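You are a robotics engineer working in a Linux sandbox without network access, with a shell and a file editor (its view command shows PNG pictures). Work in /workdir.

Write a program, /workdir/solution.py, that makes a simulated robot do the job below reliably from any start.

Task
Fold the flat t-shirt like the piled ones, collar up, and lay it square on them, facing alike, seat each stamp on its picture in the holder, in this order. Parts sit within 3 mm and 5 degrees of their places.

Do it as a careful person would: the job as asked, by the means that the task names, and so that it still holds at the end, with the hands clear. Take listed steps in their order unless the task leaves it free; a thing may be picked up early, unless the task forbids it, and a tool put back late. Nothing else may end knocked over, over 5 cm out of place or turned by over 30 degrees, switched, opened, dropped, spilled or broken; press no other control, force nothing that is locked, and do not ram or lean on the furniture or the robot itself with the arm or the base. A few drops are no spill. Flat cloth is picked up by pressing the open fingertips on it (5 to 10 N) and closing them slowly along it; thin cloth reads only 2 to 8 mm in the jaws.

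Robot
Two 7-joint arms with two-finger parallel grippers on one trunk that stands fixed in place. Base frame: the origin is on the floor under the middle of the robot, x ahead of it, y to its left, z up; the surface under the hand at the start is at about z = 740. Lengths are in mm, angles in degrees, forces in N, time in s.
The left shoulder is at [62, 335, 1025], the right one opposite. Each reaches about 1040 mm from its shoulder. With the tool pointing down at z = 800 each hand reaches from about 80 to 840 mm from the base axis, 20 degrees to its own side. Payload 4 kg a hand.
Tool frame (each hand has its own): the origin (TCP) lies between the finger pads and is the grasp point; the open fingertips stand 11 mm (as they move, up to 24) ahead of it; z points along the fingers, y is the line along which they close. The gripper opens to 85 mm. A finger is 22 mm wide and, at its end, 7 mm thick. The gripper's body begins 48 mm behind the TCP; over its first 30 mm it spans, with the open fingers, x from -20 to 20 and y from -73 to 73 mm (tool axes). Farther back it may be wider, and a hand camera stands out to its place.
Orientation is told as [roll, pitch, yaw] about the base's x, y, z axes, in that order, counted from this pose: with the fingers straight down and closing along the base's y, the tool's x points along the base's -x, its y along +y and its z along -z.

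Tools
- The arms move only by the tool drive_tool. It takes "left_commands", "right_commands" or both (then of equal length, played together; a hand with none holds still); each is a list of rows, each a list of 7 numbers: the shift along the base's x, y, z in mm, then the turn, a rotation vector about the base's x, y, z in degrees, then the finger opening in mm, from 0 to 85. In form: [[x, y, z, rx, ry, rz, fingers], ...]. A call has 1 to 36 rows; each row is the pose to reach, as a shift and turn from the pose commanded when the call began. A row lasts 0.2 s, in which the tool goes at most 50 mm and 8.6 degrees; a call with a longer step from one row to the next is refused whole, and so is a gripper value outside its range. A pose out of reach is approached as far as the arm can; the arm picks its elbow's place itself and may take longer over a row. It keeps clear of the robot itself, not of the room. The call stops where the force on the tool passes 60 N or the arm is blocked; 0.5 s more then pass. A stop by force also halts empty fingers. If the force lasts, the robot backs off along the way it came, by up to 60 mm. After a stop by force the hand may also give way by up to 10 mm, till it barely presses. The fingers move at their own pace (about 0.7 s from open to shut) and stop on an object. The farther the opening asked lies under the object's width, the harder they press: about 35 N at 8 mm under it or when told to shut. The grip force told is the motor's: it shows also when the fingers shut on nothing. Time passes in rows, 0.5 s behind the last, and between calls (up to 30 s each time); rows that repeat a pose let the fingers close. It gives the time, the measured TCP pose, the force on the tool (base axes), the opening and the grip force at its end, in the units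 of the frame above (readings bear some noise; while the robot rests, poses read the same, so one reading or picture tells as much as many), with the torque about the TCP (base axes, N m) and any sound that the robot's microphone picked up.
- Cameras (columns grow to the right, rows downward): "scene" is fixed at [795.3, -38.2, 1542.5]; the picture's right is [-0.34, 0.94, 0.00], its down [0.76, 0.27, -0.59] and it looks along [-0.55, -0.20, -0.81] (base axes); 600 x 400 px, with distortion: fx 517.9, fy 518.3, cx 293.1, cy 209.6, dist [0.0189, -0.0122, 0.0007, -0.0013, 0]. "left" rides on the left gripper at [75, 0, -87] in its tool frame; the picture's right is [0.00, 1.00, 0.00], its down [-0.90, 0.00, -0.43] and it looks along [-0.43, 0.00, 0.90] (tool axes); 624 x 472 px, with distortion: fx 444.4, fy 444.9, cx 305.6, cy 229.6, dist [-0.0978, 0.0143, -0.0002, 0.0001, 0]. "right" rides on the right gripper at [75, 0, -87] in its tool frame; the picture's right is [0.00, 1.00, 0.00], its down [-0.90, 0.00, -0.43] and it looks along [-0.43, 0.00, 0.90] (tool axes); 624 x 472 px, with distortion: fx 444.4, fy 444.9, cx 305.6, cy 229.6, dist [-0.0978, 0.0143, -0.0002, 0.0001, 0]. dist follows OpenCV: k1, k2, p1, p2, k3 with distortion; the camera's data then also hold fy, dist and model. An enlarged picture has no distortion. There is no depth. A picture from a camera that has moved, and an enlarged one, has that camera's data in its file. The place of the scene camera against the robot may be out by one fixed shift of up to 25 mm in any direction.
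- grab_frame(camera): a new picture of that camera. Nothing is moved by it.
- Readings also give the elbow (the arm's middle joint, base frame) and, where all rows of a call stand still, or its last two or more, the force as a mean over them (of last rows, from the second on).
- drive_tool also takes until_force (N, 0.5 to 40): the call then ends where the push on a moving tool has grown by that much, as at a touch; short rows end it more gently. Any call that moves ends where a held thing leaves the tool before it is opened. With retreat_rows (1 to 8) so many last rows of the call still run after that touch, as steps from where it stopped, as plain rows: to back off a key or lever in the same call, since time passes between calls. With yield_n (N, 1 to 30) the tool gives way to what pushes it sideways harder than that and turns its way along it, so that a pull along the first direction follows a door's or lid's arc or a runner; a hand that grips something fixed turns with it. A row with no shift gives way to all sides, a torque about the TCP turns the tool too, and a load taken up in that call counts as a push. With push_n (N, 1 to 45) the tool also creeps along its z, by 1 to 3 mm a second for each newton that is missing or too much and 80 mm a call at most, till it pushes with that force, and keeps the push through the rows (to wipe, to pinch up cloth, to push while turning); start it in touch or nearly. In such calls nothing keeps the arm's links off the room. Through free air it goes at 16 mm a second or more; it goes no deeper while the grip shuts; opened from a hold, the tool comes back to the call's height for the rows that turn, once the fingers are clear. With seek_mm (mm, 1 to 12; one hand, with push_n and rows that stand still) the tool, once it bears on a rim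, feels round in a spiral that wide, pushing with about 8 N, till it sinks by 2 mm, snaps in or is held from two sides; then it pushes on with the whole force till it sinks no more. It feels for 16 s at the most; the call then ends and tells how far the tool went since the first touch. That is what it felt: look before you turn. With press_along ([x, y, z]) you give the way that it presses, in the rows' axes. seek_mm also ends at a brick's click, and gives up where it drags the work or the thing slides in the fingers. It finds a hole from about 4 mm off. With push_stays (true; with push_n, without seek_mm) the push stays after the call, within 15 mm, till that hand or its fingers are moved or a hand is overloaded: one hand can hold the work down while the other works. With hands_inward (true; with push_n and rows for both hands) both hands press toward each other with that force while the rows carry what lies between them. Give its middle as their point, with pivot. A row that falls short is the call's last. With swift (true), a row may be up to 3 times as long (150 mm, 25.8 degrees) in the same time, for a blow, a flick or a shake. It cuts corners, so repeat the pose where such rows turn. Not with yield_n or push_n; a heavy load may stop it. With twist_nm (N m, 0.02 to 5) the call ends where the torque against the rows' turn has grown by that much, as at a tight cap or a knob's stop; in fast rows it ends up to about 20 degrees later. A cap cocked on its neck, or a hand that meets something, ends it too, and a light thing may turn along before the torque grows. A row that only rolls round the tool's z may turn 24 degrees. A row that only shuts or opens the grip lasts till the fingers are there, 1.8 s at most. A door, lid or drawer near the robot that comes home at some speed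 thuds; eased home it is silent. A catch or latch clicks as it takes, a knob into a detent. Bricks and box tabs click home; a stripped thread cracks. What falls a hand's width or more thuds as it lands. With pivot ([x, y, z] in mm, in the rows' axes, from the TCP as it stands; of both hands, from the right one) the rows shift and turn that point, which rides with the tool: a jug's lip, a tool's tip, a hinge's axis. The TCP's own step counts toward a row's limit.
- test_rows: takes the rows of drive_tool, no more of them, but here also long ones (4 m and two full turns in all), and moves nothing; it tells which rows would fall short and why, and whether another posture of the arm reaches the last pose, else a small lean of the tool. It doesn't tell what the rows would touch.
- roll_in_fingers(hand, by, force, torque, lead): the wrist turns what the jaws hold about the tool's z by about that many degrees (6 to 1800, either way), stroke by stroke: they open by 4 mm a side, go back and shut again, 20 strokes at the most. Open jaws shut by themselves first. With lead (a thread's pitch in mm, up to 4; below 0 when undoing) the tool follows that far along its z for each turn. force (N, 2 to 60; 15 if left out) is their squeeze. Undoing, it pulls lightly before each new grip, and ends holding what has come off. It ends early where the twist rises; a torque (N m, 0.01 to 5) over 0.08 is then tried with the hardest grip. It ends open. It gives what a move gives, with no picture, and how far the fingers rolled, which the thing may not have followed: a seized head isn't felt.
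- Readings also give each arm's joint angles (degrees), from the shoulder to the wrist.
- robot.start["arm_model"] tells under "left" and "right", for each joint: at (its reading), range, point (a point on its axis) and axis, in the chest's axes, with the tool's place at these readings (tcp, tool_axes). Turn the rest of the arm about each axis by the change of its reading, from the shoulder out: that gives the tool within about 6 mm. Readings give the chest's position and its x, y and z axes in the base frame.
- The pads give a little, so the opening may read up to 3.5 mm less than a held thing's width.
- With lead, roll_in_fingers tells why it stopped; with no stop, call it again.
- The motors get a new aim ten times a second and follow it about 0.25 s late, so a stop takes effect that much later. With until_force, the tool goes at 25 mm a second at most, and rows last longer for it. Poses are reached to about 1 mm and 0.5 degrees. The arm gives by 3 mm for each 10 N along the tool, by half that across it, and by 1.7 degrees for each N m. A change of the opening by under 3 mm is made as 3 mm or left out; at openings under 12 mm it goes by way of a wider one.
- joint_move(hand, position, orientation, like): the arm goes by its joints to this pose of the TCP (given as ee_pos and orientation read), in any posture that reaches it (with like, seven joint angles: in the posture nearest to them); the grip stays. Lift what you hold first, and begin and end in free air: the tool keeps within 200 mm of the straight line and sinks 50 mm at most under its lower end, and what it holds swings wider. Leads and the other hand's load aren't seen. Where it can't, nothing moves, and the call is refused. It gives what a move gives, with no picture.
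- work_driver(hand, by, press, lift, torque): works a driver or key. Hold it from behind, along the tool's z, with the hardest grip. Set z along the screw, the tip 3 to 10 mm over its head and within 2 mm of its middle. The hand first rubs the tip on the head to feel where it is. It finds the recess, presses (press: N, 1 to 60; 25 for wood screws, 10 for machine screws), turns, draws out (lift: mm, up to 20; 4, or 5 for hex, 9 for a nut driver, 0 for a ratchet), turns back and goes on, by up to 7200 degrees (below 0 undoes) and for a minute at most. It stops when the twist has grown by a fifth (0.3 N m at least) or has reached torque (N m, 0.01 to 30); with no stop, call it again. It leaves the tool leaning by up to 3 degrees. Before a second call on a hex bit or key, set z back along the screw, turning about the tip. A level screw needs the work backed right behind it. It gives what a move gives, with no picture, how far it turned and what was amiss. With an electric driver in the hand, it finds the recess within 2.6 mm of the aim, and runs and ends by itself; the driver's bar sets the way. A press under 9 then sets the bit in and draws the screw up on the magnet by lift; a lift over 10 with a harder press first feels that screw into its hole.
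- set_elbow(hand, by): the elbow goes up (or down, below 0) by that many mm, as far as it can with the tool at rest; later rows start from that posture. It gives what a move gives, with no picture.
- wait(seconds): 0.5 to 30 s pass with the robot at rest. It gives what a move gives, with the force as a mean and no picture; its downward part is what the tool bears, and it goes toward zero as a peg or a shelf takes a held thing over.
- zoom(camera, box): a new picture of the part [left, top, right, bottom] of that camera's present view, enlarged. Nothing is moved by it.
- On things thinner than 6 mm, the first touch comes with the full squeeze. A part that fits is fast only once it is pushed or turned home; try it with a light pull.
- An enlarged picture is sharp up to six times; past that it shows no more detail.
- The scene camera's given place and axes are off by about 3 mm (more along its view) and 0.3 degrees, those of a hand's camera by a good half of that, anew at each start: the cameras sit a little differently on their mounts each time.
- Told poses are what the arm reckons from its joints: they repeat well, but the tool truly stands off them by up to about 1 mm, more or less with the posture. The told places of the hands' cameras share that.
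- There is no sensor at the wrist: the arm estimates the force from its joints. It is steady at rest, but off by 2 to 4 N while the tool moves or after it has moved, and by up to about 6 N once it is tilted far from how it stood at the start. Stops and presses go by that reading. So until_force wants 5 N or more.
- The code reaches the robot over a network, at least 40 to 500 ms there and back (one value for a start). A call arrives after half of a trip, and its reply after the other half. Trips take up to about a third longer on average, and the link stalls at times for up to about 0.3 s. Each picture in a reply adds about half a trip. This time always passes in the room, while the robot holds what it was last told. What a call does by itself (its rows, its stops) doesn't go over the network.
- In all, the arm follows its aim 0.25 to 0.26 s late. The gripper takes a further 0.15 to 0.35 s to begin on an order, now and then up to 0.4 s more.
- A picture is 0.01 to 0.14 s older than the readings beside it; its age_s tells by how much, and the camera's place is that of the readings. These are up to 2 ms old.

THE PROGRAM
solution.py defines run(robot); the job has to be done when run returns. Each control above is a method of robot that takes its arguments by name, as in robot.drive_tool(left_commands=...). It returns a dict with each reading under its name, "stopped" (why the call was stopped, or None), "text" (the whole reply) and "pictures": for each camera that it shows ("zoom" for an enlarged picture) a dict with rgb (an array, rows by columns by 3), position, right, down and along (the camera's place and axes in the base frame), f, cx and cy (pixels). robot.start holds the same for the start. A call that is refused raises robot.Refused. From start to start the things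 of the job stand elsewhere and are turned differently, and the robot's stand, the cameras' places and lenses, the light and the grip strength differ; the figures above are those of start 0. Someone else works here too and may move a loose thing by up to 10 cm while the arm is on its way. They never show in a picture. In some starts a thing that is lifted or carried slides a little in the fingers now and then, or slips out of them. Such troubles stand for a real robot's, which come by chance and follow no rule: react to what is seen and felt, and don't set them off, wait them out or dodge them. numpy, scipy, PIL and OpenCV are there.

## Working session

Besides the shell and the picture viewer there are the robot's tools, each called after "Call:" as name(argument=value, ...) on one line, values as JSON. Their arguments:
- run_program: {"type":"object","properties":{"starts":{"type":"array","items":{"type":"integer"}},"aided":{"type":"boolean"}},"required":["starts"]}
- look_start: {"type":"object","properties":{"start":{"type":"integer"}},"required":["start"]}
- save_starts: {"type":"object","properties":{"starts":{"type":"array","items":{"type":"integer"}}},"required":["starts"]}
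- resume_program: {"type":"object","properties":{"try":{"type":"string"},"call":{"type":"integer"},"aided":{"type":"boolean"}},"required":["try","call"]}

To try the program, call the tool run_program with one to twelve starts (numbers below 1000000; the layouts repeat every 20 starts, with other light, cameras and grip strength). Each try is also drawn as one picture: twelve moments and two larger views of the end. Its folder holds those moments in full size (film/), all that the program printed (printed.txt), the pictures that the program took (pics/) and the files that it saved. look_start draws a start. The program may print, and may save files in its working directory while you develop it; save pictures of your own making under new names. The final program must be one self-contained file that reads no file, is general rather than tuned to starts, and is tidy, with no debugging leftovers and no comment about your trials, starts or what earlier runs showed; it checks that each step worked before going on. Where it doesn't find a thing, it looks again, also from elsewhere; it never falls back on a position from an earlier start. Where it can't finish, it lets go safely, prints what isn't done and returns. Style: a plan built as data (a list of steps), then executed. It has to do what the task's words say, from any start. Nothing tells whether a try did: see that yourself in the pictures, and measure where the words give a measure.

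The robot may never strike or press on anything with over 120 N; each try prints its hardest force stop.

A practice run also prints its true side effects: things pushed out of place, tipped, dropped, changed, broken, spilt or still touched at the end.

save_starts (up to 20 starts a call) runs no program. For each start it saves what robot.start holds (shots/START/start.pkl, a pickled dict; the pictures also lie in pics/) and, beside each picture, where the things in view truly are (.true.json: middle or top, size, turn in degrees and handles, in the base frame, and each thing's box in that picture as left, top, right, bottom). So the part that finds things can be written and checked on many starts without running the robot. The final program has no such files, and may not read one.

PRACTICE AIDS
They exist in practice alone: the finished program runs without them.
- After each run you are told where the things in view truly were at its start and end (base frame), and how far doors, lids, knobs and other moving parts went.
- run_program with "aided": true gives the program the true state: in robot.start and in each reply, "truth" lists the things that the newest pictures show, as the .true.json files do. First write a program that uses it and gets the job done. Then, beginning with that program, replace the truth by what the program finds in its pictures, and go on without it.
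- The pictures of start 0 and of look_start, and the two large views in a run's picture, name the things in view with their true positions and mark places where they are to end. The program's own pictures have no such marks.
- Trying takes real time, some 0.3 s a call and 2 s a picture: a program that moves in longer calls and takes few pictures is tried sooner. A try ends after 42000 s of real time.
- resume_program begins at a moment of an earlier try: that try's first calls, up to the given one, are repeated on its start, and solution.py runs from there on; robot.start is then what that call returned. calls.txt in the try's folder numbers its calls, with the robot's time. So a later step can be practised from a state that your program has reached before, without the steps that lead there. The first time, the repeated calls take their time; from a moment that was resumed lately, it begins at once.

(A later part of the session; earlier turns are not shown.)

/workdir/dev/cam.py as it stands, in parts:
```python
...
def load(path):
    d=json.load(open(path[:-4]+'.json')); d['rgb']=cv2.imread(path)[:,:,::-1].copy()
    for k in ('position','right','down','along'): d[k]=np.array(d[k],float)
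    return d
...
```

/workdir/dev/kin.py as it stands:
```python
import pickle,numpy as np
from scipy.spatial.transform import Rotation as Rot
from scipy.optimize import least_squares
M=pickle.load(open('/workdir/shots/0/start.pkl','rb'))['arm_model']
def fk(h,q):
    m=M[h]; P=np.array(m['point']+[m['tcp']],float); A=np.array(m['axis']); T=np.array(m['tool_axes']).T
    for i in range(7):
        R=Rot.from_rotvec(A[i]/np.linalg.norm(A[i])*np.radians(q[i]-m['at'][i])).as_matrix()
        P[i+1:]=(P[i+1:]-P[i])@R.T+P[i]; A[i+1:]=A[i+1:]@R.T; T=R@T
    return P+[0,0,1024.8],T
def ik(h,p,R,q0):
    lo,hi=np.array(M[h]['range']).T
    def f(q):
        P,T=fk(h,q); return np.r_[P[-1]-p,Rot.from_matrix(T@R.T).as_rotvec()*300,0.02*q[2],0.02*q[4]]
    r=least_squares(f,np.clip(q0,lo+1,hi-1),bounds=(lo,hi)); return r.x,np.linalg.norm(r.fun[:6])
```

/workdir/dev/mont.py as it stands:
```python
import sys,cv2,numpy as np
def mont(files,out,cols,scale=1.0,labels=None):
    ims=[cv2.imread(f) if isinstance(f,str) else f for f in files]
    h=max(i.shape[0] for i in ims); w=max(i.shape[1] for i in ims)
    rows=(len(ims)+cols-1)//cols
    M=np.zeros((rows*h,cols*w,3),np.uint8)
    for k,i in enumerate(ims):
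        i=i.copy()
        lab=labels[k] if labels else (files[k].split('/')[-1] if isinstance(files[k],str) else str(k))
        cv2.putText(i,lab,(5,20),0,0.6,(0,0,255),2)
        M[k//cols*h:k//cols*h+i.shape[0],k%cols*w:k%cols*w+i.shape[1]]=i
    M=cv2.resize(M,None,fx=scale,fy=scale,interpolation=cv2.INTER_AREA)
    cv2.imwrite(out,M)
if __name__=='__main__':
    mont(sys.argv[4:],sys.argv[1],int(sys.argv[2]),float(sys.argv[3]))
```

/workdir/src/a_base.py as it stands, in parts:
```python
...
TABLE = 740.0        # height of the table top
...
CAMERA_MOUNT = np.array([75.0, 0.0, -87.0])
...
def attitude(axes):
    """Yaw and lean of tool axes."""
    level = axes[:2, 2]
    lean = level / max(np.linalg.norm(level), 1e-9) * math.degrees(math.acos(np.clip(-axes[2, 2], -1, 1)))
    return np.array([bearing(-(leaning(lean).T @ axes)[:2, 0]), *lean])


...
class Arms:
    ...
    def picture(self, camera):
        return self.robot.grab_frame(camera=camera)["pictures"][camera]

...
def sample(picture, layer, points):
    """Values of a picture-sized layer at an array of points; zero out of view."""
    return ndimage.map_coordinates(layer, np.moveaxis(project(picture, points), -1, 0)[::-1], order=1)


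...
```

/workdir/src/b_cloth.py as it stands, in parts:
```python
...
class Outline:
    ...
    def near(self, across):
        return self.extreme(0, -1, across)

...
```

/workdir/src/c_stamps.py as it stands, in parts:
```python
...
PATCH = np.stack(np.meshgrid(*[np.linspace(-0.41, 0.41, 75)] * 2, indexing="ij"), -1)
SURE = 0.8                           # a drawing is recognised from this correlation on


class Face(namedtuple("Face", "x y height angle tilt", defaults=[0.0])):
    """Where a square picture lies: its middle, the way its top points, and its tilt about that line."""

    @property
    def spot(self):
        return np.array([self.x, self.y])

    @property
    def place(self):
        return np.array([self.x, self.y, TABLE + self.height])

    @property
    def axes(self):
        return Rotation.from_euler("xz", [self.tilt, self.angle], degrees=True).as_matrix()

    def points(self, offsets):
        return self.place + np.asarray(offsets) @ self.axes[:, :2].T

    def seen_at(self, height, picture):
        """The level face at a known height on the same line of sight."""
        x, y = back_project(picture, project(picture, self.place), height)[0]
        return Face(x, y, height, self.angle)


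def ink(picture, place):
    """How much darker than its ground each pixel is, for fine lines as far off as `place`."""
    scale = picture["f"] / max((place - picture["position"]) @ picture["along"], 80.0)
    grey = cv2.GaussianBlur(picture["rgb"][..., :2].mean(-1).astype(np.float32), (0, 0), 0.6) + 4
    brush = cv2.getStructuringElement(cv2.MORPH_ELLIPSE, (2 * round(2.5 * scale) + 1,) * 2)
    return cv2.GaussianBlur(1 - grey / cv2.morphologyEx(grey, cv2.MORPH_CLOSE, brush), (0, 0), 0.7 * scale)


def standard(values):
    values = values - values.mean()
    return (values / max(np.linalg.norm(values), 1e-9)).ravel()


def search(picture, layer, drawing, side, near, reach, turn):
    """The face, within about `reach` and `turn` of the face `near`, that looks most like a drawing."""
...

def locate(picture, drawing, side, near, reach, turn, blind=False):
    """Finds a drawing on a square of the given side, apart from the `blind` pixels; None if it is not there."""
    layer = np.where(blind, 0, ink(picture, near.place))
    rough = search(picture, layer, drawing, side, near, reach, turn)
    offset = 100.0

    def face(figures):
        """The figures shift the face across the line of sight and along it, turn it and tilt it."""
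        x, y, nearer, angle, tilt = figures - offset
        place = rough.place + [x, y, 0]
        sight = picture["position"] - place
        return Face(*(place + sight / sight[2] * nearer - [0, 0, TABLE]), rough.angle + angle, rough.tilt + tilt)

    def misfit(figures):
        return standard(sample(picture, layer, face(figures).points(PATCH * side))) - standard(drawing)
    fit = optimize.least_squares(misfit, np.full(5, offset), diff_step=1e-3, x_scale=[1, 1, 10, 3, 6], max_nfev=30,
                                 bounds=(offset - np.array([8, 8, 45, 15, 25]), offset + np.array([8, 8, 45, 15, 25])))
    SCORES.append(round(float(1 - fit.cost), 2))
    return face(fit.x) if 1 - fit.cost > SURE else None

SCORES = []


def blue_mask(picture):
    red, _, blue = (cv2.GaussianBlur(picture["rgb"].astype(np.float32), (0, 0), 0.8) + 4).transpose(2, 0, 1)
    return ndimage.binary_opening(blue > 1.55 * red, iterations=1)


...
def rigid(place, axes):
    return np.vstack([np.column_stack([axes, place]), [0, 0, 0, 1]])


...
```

```bash
cd /workdir && for s in 2 3 5 9 13 17 18 34 39; do echo -n "$s: "; grep -h -E '^hold|^insert|^seek' runs/015_start$s/dbg.txt | awk '/^hold/{printf "(%s %s %s) ",$2,$4,$6} /^insert/{printf "I%s | ",$2} /^seek/{printf "SEEK%s ",$2}'; echo; done; tail -12 runs/015_start8/dbg.txt | cut -c1-130; tail -32 runs/015_start12/dbg.txt | cut -c1-110; python3 dev/mont.py dev/m.jpg 4 0.6 $(ls runs/015_start12/pics/*.png | tail -17 | head -12)
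```

```text
2: (0.4 11.8 -0.3) (0.2 12.1 1.4) (0.9 12.4 -1.2) I7.5 | (0.4 11.6 -0.0) (-0.0 11.0 -0.2) (0.3 11.6 -0.1) I7.7 | (-0.2 12.0 -0.9) (-0.7 12.4 -0.7) (-0.8 12.2 -1.2) I7.7 | 
3: (0.4 10.5 -0.9) (1.8 9.6 1.2) (1.3 10.7 -2.3) I8.0 | (0.3 10.1 -0.4) (0.3 9.7 0.5) (0.8 9.8 -0.9) I8.3 | (0.1 9.8 0.0) (0.1 9.7 -0.1) (0.5 9.5 -0.0) I8.5 | 
5: (-1.2 14.0 -1.8) (0.8 11.4 3.7) (-1.3 14.1 -7.8) I8.4 | (0.6 12.4 -0.1) (0.6 12.3 0.2) (1.0 12.2 -0.1) I8.3 | (-0.0 12.1 -0.5) (-0.5 12.0 1.2) (0.5 11.9 -0.2) I8.2 | 
9: (0.8 11.3 0.2) (0.9 11.1 0.3) (1.0 11.2 -0.0) I8.0 | (0.5 11.0 0.1) (0.6 12.9 0.5) (-0.0 13.2 0.4) I7.9 | (1.1 10.3 -0.1) (1.2 10.6 -0.2) (1.0 10.5 -0.2) I7.6 | 
13: (-0.6 13.7 -0.4) (-0.6 13.7 0.5) (-0.9 12.6 -0.6) I9.1 | (-0.9 13.5 0.1) (0.3 13.3 -0.1) (-0.4 13.1 -0.1) I8.7 | (-0.1 13.1 -0.4) (-0.7 12.9 -0.5) (-0.1 12.9 -0.5) I8.0 | 
17: (-0.0 12.5 -0.2) (-0.8 13.2 -0.7) (0.2 12.5 0.4) I12.7 | SEEK9.8 (-1.8 13.4 0.0) (-2.8 13.8 -0.0) (-1.9 13.8 0.1) I7.5 | (-0.7 13.0 0.1) (-1.2 13.3 0.1) (-0.7 13.5 0.1) I7.6 | 
18: (1.7 9.6 0.1) (2.0 9.2 0.8) (1.7 9.5 -0.2) I8.0 | (1.2 9.8 -0.3) (0.9 10.3 -0.3) (1.5 9.6 -0.3) I8.2 | (0.9 9.0 0.2) (0.6 9.2 0.1) (1.4 8.8 -0.0) I8.3 | 
34: (2.4 9.9 -0.4) (2.6 10.5 -0.4) (2.8 10.3 -0.5) I7.3 | (1.4 10.3 -0.0) (1.5 10.5 0.3) (1.7 10.8 -0.1) I7.3 | (1.5 10.2 -0.1) (1.3 10.4 -0.1) (1.5 10.3 -0.1) I7.7 | 
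39: (2.1 8.7 0.3) (2.0 8.5 0.4) (2.5 8.5 0.3) I8.1 | (1.4 8.5 0.3) (1.1 8.4 0.5) (1.3 8.1 0.5) I8.2 | (1.6 8.7 -0.1) (1.2 8.9 -0.1) (1.3 8.6 0.1) I8.0 | 
  #hover t87 w89 r 557 -350 800 F -1 -1 1 op 57.1 
  #hover t92 w93 r 244 -187 812 F 1 -0 -1 op 57.1 
  #pick_sta t93 w96 r 243 -190 775 F 1 -0 -0 op 57.1 
  #pick_sta t98 w99 r 243 -190 748 F 0 -0 0 op 57.1 
  #pick_sta t99 w101 r 243 -190 748 F 1 0 0 op 44.7 
hold -1.1 -2.1 14.1 -0.4 -0.2 0.99
  #carry_st t105 w108 r 570 -226 778 F 1 -1 -0 op 44.7 stopped in row 20 (right hand): the arm was blocked (upper arm on something
  #put_back t109 w113 r 243 -187 778 F 0 1 -1 op 44.7 
  #put_back t112 w116 r 242 -190 748 F 0 0 0 op 44.7 stopped in row 7 (right hand): the force on the tool changed by as much as wa
  #put_back t113 w117 r 243 -190 748 F 0 0 0 op 57.1 
  #put_back t115 w119 r 242 -191 807 F 0 1 1 op 57.1 
  #hover t118 w120 r 274 -207 867 F 1 -0 -1 op 57.1 stopped in row 5 (right hand): the arm was blocked (upper arm on something out
  #hover t82 w95 r 558 -295 812 F 0 -1 2 op 56.7 
  #pick_sta t83 w97 r 564 -297 775 F 0 -1 1 op 56.7 
  #pick_sta t85 w98 r 565 -297 751 F 2 -1 7 op 57.2 
  #pick_sta t87 w100 r 565 -298 753 F 2 -0 9 op 45.1 
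  #put_back t88 w103 r 562 -298 773 F 0 -0 -0 op 45.1 
  #put_back t90 w105 r 564 -297 753 F 0 -1 2 op 45.1 stopped in row 6 (right hand): the force on the tool chan
  #put_back t91 w106 r 564 -298 753 F 0 -1 1 op 56.7 
  #put_back t92 w107 r 563 -297 813 F 2 -1 -2 op 56.7 
  #hover t94 w108 r 561 -414 800 F 1 -1 1 op 56.7 
  #hover t97 w111 r 565 -296 812 F 0 -0 2 op 56.7 
  #pick_sta t98 w112 r 564 -299 775 F 1 -1 0 op 56.7 
  #pick_sta t100 w114 r 565 -298 750 F 1 -1 2 op 56.7 stopped in row 3 (right hand): the force on the tool cha
  #put_back t100 w115 r 565 -298 750 F 1 -1 2 op 56.7 
  #put_back t102 w117 r 564 -299 810 F 0 -1 0 op 56.7 
  #hover t104 w118 r 564 -414 801 F 2 -2 0 op 56.7 
  #hover t106 w121 r 564 -299 811 F 0 -1 2 op 56.7 
  #pick_sta t107 w123 r 564 -298 776 F -1 -1 2 op 56.7 
  #pick_sta t109 w124 r 565 -298 750 F -1 -1 8 op 57.2 
  #pick_sta t111 w127 r 566 -298 753 F -1 -3 12 op 45.1 
  #put_back t112 w130 r 564 -298 774 F 1 -1 -0 op 45.1 
  #put_back t114 w132 r 564 -298 753 F 1 0 1 op 45.1 stopped in row 6 (right hand): the force on the tool chan
  #put_back t115 w133 r 564 -298 753 F 1 0 1 op 56.7 
  #put_back t116 w134 r 564 -299 812 F 0 -2 -0 op 56.7 
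  #hover t118 w135 r 563 -413 801 F 1 -2 1 op 56.7 
  #hover t121 w138 r 565 -297 811 F 0 -1 0 op 56.7 
  #pick_sta t122 w139 r 565 -299 775 F 0 -0 1 op 56.7 
  #pick_sta t123 w141 r 565 -299 750 F 1 -0 7 op 57.5 
  #pick_sta t124 w142 r 568 -298 753 F 2 -1 10 op 45.6 
  #put_back t126 w145 r 562 -299 774 F 2 -1 0 op 45.6 
  #put_back t128 w147 r 564 -298 753 F 0 -2 2 op 45.6 stopped in row 7 (right hand): the force on the tool cha
  #put_back t129 w148 r 564 -298 753 F 0 -2 1 op 57.5 
  #put_back t130 w149 r 564 -298 813 F -0 -1 -0 op 57.5 
```

View /workdir/dev/m.jpg

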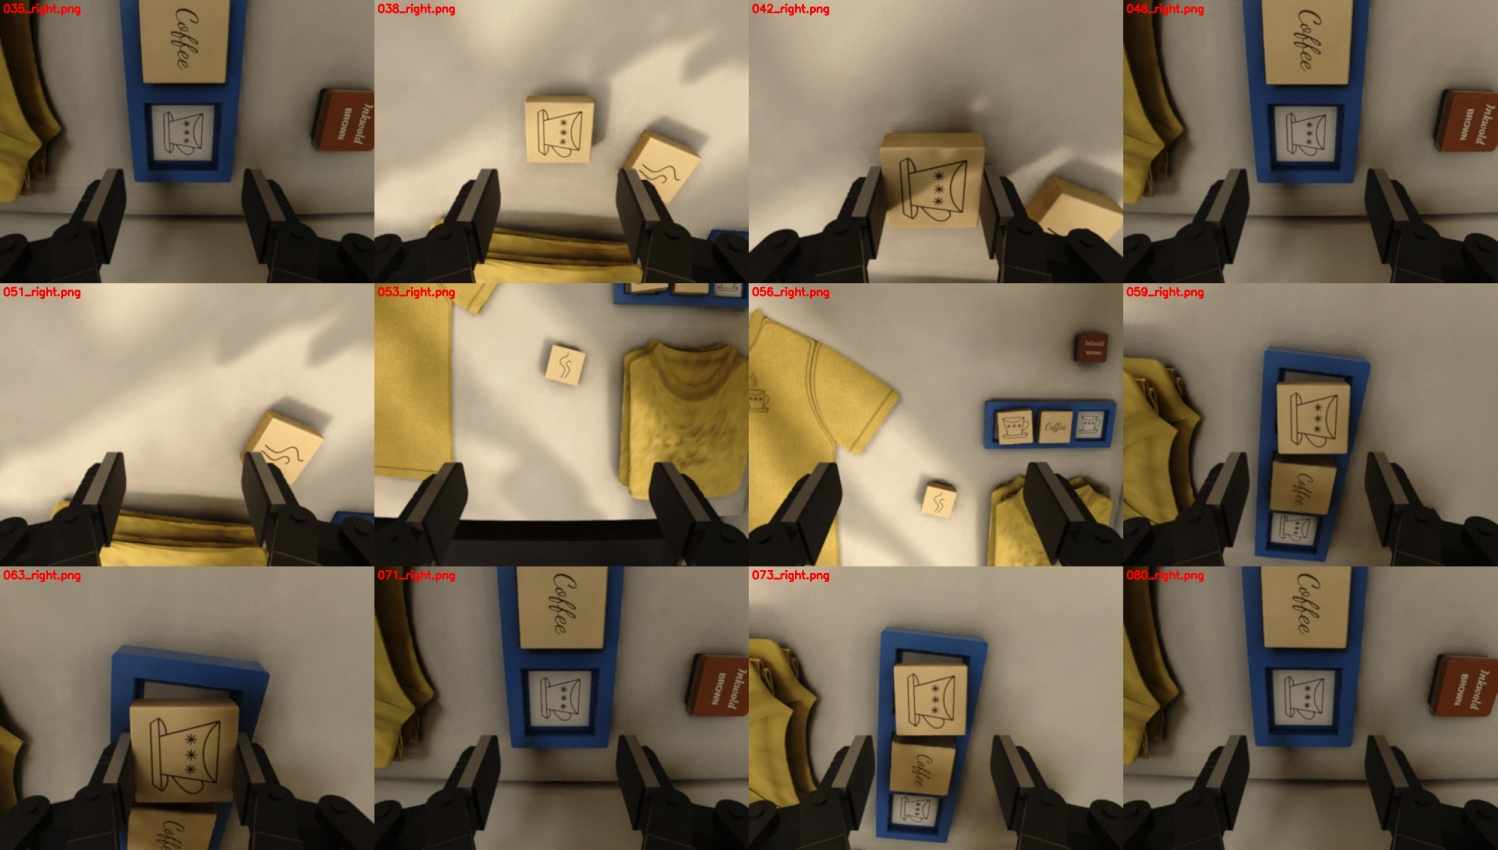

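View /workdir/runs/015_start8/film.png

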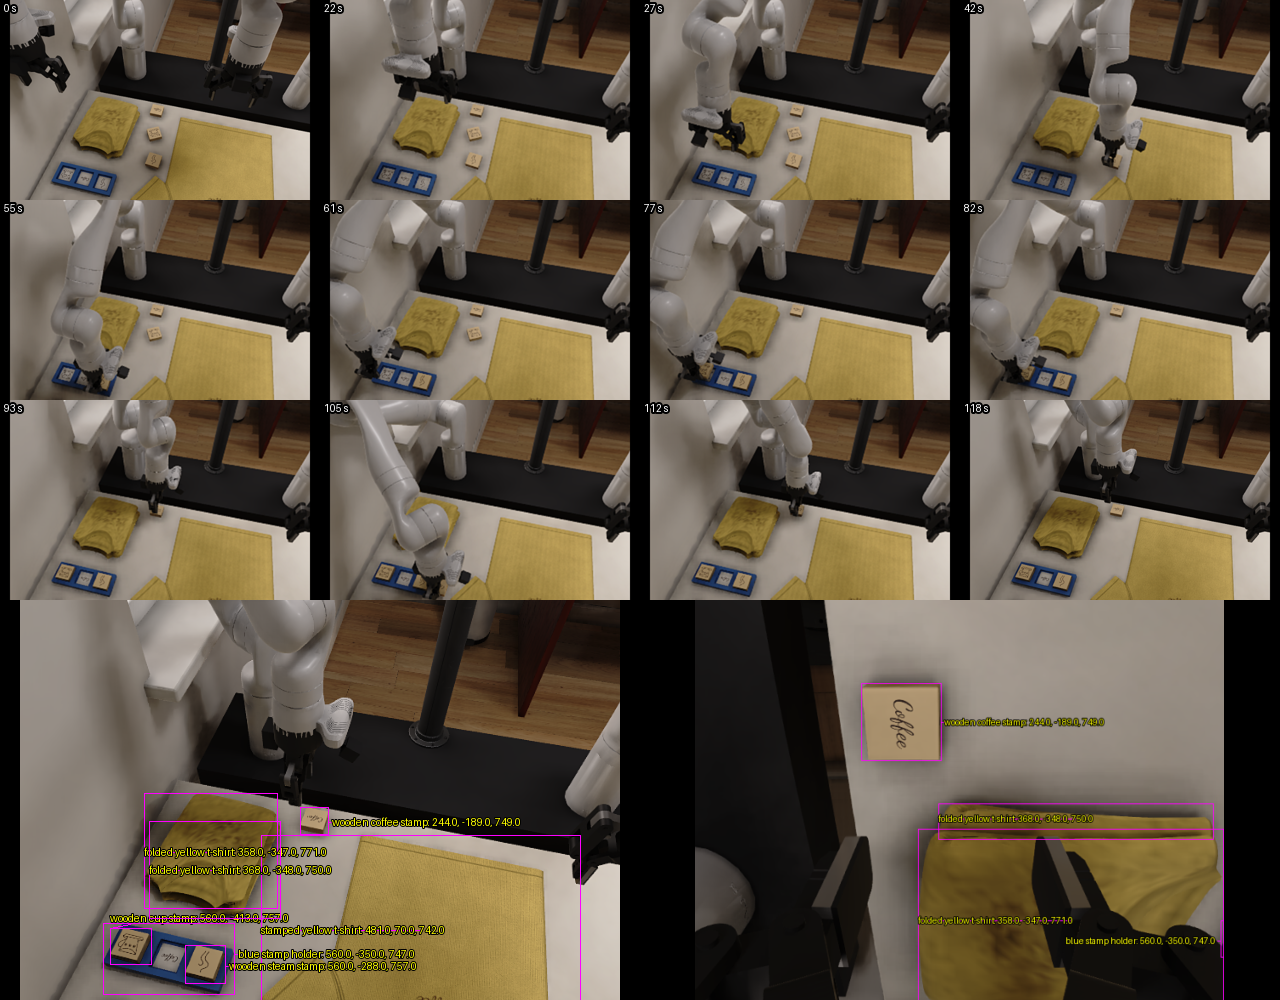

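```bash
cd /workdir
cat > dev/x.py <<'E'
import sys,time; sys.path.insert(0,'dev'); sys.path.insert(0,'.')
from cam import load
import glob,numpy as np,cv2
from mont import mont
import kin
P,T=kin.fk('right',[45,28,25,109,-15,47,78]); print(P.round(),np.linalg.norm(P[-1]-P[5]),(P[5]-P[-1])@T,(P[4]-P[-1])@T)
fs=[x for x in sorted(glob.glob('runs/015_start5/pics/*.png')) if '000_' not in x]; print(fs[:12])
mont([cv2.imread(f)[190:400,200:420] for f in fs[6:9]]+[cv2.imread(f)[190:400,200:420] for f in [x for x in sorted(glob.glob('runs/015_start17/pics/*.png')) if '000_' not in x][6:9]],'dev/m.jpg',3,2.0)
E
python3 dev/x.py; grep -A3 -B6 -m1 '^seek' runs/015_start17/dbg.txt | cut -c1-420
```

```text
[[  60. -330.  896.]
 [  64. -334. 1025.]
 [ 138. -268. 1211.]
 [ 206. -193. 1395.]
 [ 351. -157. 1250.]
 [ 426. -141. 1177.]
 [ 425. -144. 1009.]
 [ 424. -145.  867.]] 309.50119572108923 [-1.72144140e-01  5.82965332e-02 -3.09501950e+02] [ -16.47305552  -75.6891839  -381.79566844]
['runs/015_start5/pics/007_right.png', 'runs/015_start5/pics/009_right.png', 'runs/015_start5/pics/010_zoom.png', 'runs/015_start5/pics/013_right.png', 'runs/015_start5/pics/016_right.png', 'runs/015_start5/pics/018_right.png', 'runs/015_start5/pics/023_right.png', 'runs/015_start5/pics/026_right.png', 'runs/015_start5/pics/028_right.png', 'runs/015_start5/pics/034_right.png', 'runs/015_start5/pics/036_right.png', 'runs/015_start5/pics/039_right.png']
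  #carry_st t48 w55 r 660 -286 774 F -1 0 -1 op 44.8 
hold 0.2 2.8 12.5 0.2 0.4 0.99
  #carry_st t50 w58 r 660 -288 765 F 1 -1 2 op 44.8 
  #insert_s t52 w60 r 660 -288 760 F -0 -1 2 op 44.8 stopped in row 5 (right hand): the force on the tool changed by as much as was asked; the commanded pose now lies on the row's line, as far along as the tool go
insert 12.7 stopped in row 5 (right hand): the force on the tool changed
  #insert_s t69 w85 r 661 -286 757 F -3 -2 11 op 44.8 
seek 9.8 time_s: 68.9
left_ee_pos: [479.6, 200.0, 1080.0]
left_orientation: [0.1, -0.1, 179.8]
left_force: [1.9, 1.4, 1.0]
```

View /workdir/dev/m.jpg

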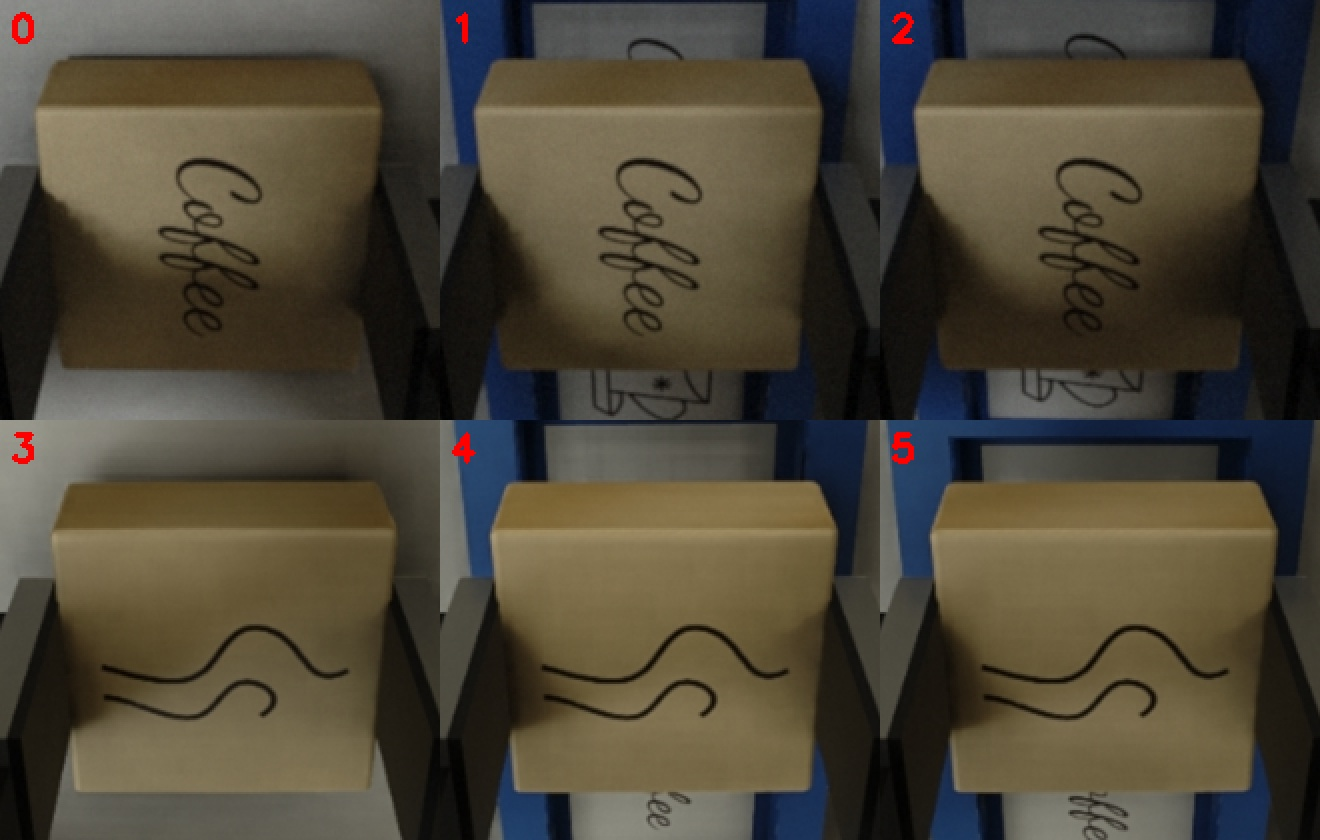

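```bash
cd /workdir && cat > dev/x.py <<'E'
import sys,time; sys.path.insert(0,'dev'); sys.path.insert(0,'.')
from cam import load
import glob,json
exec(open('src/a_base.py').read()+open('src/b_cloth.py').read()+open('src/c_stamps.py').read())
np.set_printoptions(suppress=True,precision=2,linewidth=200)
def tool(p):
    # tool frame from camera data
    y=p['right']; z=p['along']*math.cos(math.radians(25.3))-p['down']*math.sin(math.radians(25.3)); x=np.cross(y,z); R=np.column_stack([x,y,z])
    return rigid(p['position']-R@CAMERA_MOUNT,R)
for run in ('015_start5','015_start3','015_start17','014_start14','014_start19','015_start2'):
    P=[load(x) for x in sorted(glob.glob(f'runs/{run}/pics/*.png')) if '000_' not in x]
    P=[p for p in P if p['position'][2]<900 and p['rgb'][300,300,0]>p['rgb'][300,300,2]*1.2]
    for k in range(0,9,3):
        T=tool(P[k]); ang=attitude(T[:3,:3])[0]-270
        f0=Face(*T[:2,3],T[2,3]-12-TABLE,ang); D=sample(P[k],ink(P[k],f0.place),f0.points(PATCH*45))
        out=[]
        for p in P[k+1:k+3]:
            T=tool(p); f=Face(*T[:2,3],T[2,3]-12-TABLE,attitude(T[:3,:3])[0]-270)
            g=locate(p,D,45,f,8,6); out.append(np.r_[np.subtract(g,f),SCORES[-1]] if g else None)
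        print(run,*out)
E
python3 dev/x.py; cat runs/015_start5/pics/023_right.json
```

```text
015_start5 [-0.13  3.42  3.79 -1.6   7.88  0.9 ] [ 0.04 -1.15 -0.06 -0.19 -5.11  0.97]
015_start5 [-0.03  0.07  0.02 -0.03  0.22  0.97] [-0.09 -0.03 -0.01  0.01 -0.18  0.97]
015_start5 [0.02 0.25 0.2  0.17 1.55 0.97] [-0.01 -0.1   0.26  0.15 -0.7   0.96]
015_start3 [-0.01  0.51  0.54 -0.16  1.45  0.98] [ 0.08 -0.37  0.01 -0.01 -1.61  0.99]
015_start3 [-0.03  0.31  0.4   0.19  0.69  0.99] [-0.02  0.09  0.4   0.14 -0.57  0.99]
015_start3 [-0.01  0.    0.    0.03 -0.13  0.99] [ 0.   -0.02 -0.02  0.05 -0.15  0.99]
015_start17 [ 0.12 -0.35 -0.36 -0.07  0.04  0.99] [ 0.07 -0.08 -0.22  0.09  1.07  0.99]
015_start17 [ 0.06 -0.69 -0.95  0.07 -0.55  0.99] [ 0.05 -0.39 -0.56  0.06 -0.1   0.99]
015_start17 [-0.01 -0.08 -0.06 -0.06 -0.05  0.99] [-0.   -0.08 -0.07 -0.05 -0.05  0.99]
014_start14 [0.01 0.15 0.13 0.07 0.72 0.99] [ 0.08 -0.09 -0.   -0.17 -0.22  0.99]
014_start14 [-0.01 -0.08 -5.4   0.02 -0.54  0.99] [ 0.02 -0.11 -5.43  0.01 -0.53  0.99]
014_start14 [ 0.04  0.03  0.06 -0.07 -0.1   0.99] [ 0.05 -0.01  0.02 -0.05 -0.18  0.99]
014_start19 [ 0.07  0.2  -3.15 -0.02  0.    0.99] [-0.02  0.52 -2.84 -0.05  0.74  0.99]
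014_start19 [ 0.07  0.87 -5.21  0.06  0.58  1.  ] [ 0.08  0.65 -5.21  0.06 -0.14  1.  ]
014_start19 [ 0.05 -0.29 -0.23  0.15  0.05  0.99] [ 0.05 -0.31 -0.23  0.19 -0.01  0.99]
015_start2 [-0.02  0.28  0.29  0.32  2.04  0.98] [ 0.04 -0.33  0.   -0.05 -1.09  0.99]
015_start2 [-0.01  0.03  0.03 -0.   -0.08  0.99] [-0.    0.03  0.04  0.02 -0.1   0.99]
015_start2 [0.06 0.08 0.03 0.01 0.32 0.99] [ 0.04 -0.09 -0.2   0.03  0.03  0.99]
{"position": [316.3, -100.4, 859.3], "right": [0.8446, -0.5355, -0.0002], "down": [-0.4831, -0.7622, 0.4309], "along": [-0.2308, -0.3637, -0.9024], "f": 444.4, "cx": 305.6, "cy": 229.6, "fy": 444.9, "dist": [-0.0978, 0.0143, -0.0002, 0.0001, 0], "model": "radial", "age_s": 0.121}
```

```bash
cd /workdir && python3 - <<'E'
p='/workdir/src/c_stamps.py'; s=open(p).read()
a=s.index('def locate('); b=s.index('def blue_mask')
s=s[:a]+'''def locate(picture, drawing, side, near, reach, turn, blind=False):
    """Finds a drawing on a square of the given side, apart from the `blind` pixels; None if it is not there."""
    layer = np.where(blind, 0, ink(picture, near.place))
    rough = search(picture, layer, drawing, side, near, reach, turn)
    u, v = PATCH[..., 0], PATCH[..., 1]
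    shadings = [np.ones_like(drawing)] + [drawing * shade for shade in (1, u, v, u * u, u * v, v * v)]
    basis = np.linalg.qr(np.stack([shading.ravel() for shading in shadings], 1))[0]

    def face(figures):
        """The figures shift the face across the line of sight and along it, turn it and tilt it."""
        x, y, nearer, *turns = (figures - 1) * FIT_RANGE
        place = rough.place + [x, y, 0]
        sight = picture["position"] - place
        return Face(*(place + sight / sight[2] * nearer - [0, 0, TABLE]), *np.add(rough[3:], turns))

    def misfit(figures):
        """What the drawing, however it is shaded, leaves unexplained; a tilt has to earn its place."""
        seen = standard(sample(picture, layer, face(figures).points(PATCH * side)))
        return np.concatenate([seen - basis @ (basis.T @ seen), TILT_COST * (figures[4:] - 1) * FIT_RANGE[4:]])
    fit = optimize.least_squares(misfit, np.ones(6), diff_step=5e-3, bounds=(0, 2), max_nfev=30)
    SCORES.append(round(float(1 - fit.cost), 2))
    return face(fit.x) if 1 - fit.cost > SURE else None

SCORES = []


'''+s[b:]
s=s.replace('''SURE = 0.8 ''','''FIT_RANGE = np.array([8.0, 8.0, 45.0, 15.0, 30.0, 30.0])
TILT_COST = 0.015
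SURE = 0.8 ''')
s=s.replace('''"x y height angle tilt", defaults=[0.0])):
    """Where a square picture lies: its middle, the way its top points, and its tilt about that line."""''','''"x y height angle pitch roll", defaults=[0.0, 0.0])):
    """Where a square picture lies: its middle, the way its top points, and its tilts."""''')
s=s.replace('Rotation.from_euler("xz", [self.tilt, self.angle], degrees=True)','Rotation.from_euler("ZYX", self[3:], degrees=True)')
open(p,'w').write(s)
E
sed -i 's/^np.set_printoptions(suppress=True,precision=2/TILT_COST=float(sys.argv[1]); np.set_printoptions(suppress=True,precision=1/' dev/x.py; python3 dev/x.py 0.001 | head -9; echo;  python3 dev/x.py 0.03
```

```text
015_start5 [-0.   4.   4.6 -1.5 -4.2  8.2  0.9] [ 0.1 -1.   0.1 -0.1  0.1 -5.   1. ]
015_start5 [-0.   0.1  0.1 -0.1  0.3 -0.   1. ] [-0.1 -0.   0.1 -0.1  0.4 -0.4  1. ]
015_start5 [ 0.   0.1  0.1 -0.1  0.3  1.4  1. ] [-0.  -0.1  0.3 -0.2  0.4 -0.5  1. ]
015_start3 [ 0.   0.8  1.   0.  -0.9  1.6  1. ] [ 0.1 -0.4  0.   0.   0.3 -1.8  1. ]
015_start3 [-0.   0.3  0.4 -0.1  0.4  0.6  1. ] [-0.   0.   0.3 -0.1  0.3 -0.8  1. ]
015_start3 [-0.   0.   0.  -0.   0.3 -0.2  1. ] [ 0.  -0.   0.  -0.   0.3 -0.2  1. ]
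015_start17 [ 0.1 -0.1 -0.   0.1 -0.4  0.3  1. ] [ 0.1  0.1  0.1  0.1 -0.   1.3  1. ]
015_start17 [ 0.1 -0.6 -0.9  0.1 -0.  -0.6  1. ] [ 0.1 -0.4 -0.5  0.1  0.  -0.2  1. ]
015_start17 [-0.  -0.   0.  -0.  -0.  -0.1  1. ] [-0.  -0.   0.  -0.  -0.1 -0.1  1. ]

015_start5 [-0.1 -0.7 -1.8 -1.1 -1.1  3.   0.9] [ 0.   1.5  2.9 -0.2  0.1 -2.1  1. ]
015_start5 [-0.   0.1  0.1 -0.   0.2 -0.   1. ] [-0.1  0.   0.1 -0.   0.3 -0.3  1. ]
015_start5 [ 0.  -0.2 -0.4 -0.   0.2  0.6  1. ] [-0.   0.1  0.5 -0.   0.2 -0.2  1. ]
015_start3 [ 0.  -0.  -0.2  0.  -0.3  0.5  1. ] [ 0.1  0.6  1.2 -0.   0.  -0.6  1. ]
015_start3 [-0.   0.2  0.2  0.   0.2  0.3  1. ] [-0.   0.2  0.6  0.   0.1 -0.3  1. ]
015_start3 [-0.   0.   0.  -0.   0.2 -0.2  1. ] [ 0.   0.   0.   0.   0.2 -0.2  1. ]
015_start17 [ 0.1 -0.2 -0.2 -0.  -0.2  0.1  1. ] [ 0.1 -0.1 -0.3  0.   0.1  0.6  1. ]
015_start17 [ 0.1 -0.4 -0.6  0.1 -0.  -0.2  1. ] [ 0.1 -0.3 -0.4  0.1  0.  -0.1  1. ]
015_start17 [-0.  -0.   0.  -0.  -0.  -0.1  1. ] [-0.  -0.   0.  -0.  -0.1 -0.1  1. ]
014_start14 [ 0.   0.  -0.1  0.   0.1  0.3  1. ] [ 0.1  0.   0.2 -0.  -0.2 -0.1  1. ]
014_start14 [-0.   0.2 -5.  -0.  -0.  -0.1  1. ] [ 0.   0.2 -5.  -0.1  0.  -0.1  1. ]
014_start14 [ 0.   0.1  0.1 -0.  -0.2 -0.1  1. ] [ 0.1  0.   0.1 -0.  -0.2 -0.2  1. ]
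014_start19 [ 0.1  0.4 -2.9  0.1 -0.2  0.2  1. ] [-0.   0.3 -3.1  0.1 -0.1  0.4  1. ]
014_start19 [ 0.1  0.9 -5.2  0.   0.1  0.5  1. ] [ 0.1  0.7 -5.2  0.   0.1 -0.1  1. ]
014_start19 [ 0.   0.   0.2 -0.1  0.2  0.   1. ] [ 0.   0.   0.2 -0.1  0.2 -0.   1. ]
015_start2 [-0.  -0.3 -0.4  0.2  0.2  1.   1. ] [ 0.  -0.2  0.2  0.  -0.  -0.6  1. ]
015_start2 [-0.   0.   0.  -0.   0.1 -0.1  1. ] [ 0.   0.   0.1  0.   0.1 -0.1  1. ]
015_start2 [ 0.1 -0.1 -0.1  0.  -0.2  0.   1. ] [ 0.  -0.1 -0.1  0.  -0.1 -0.   1. ]
```

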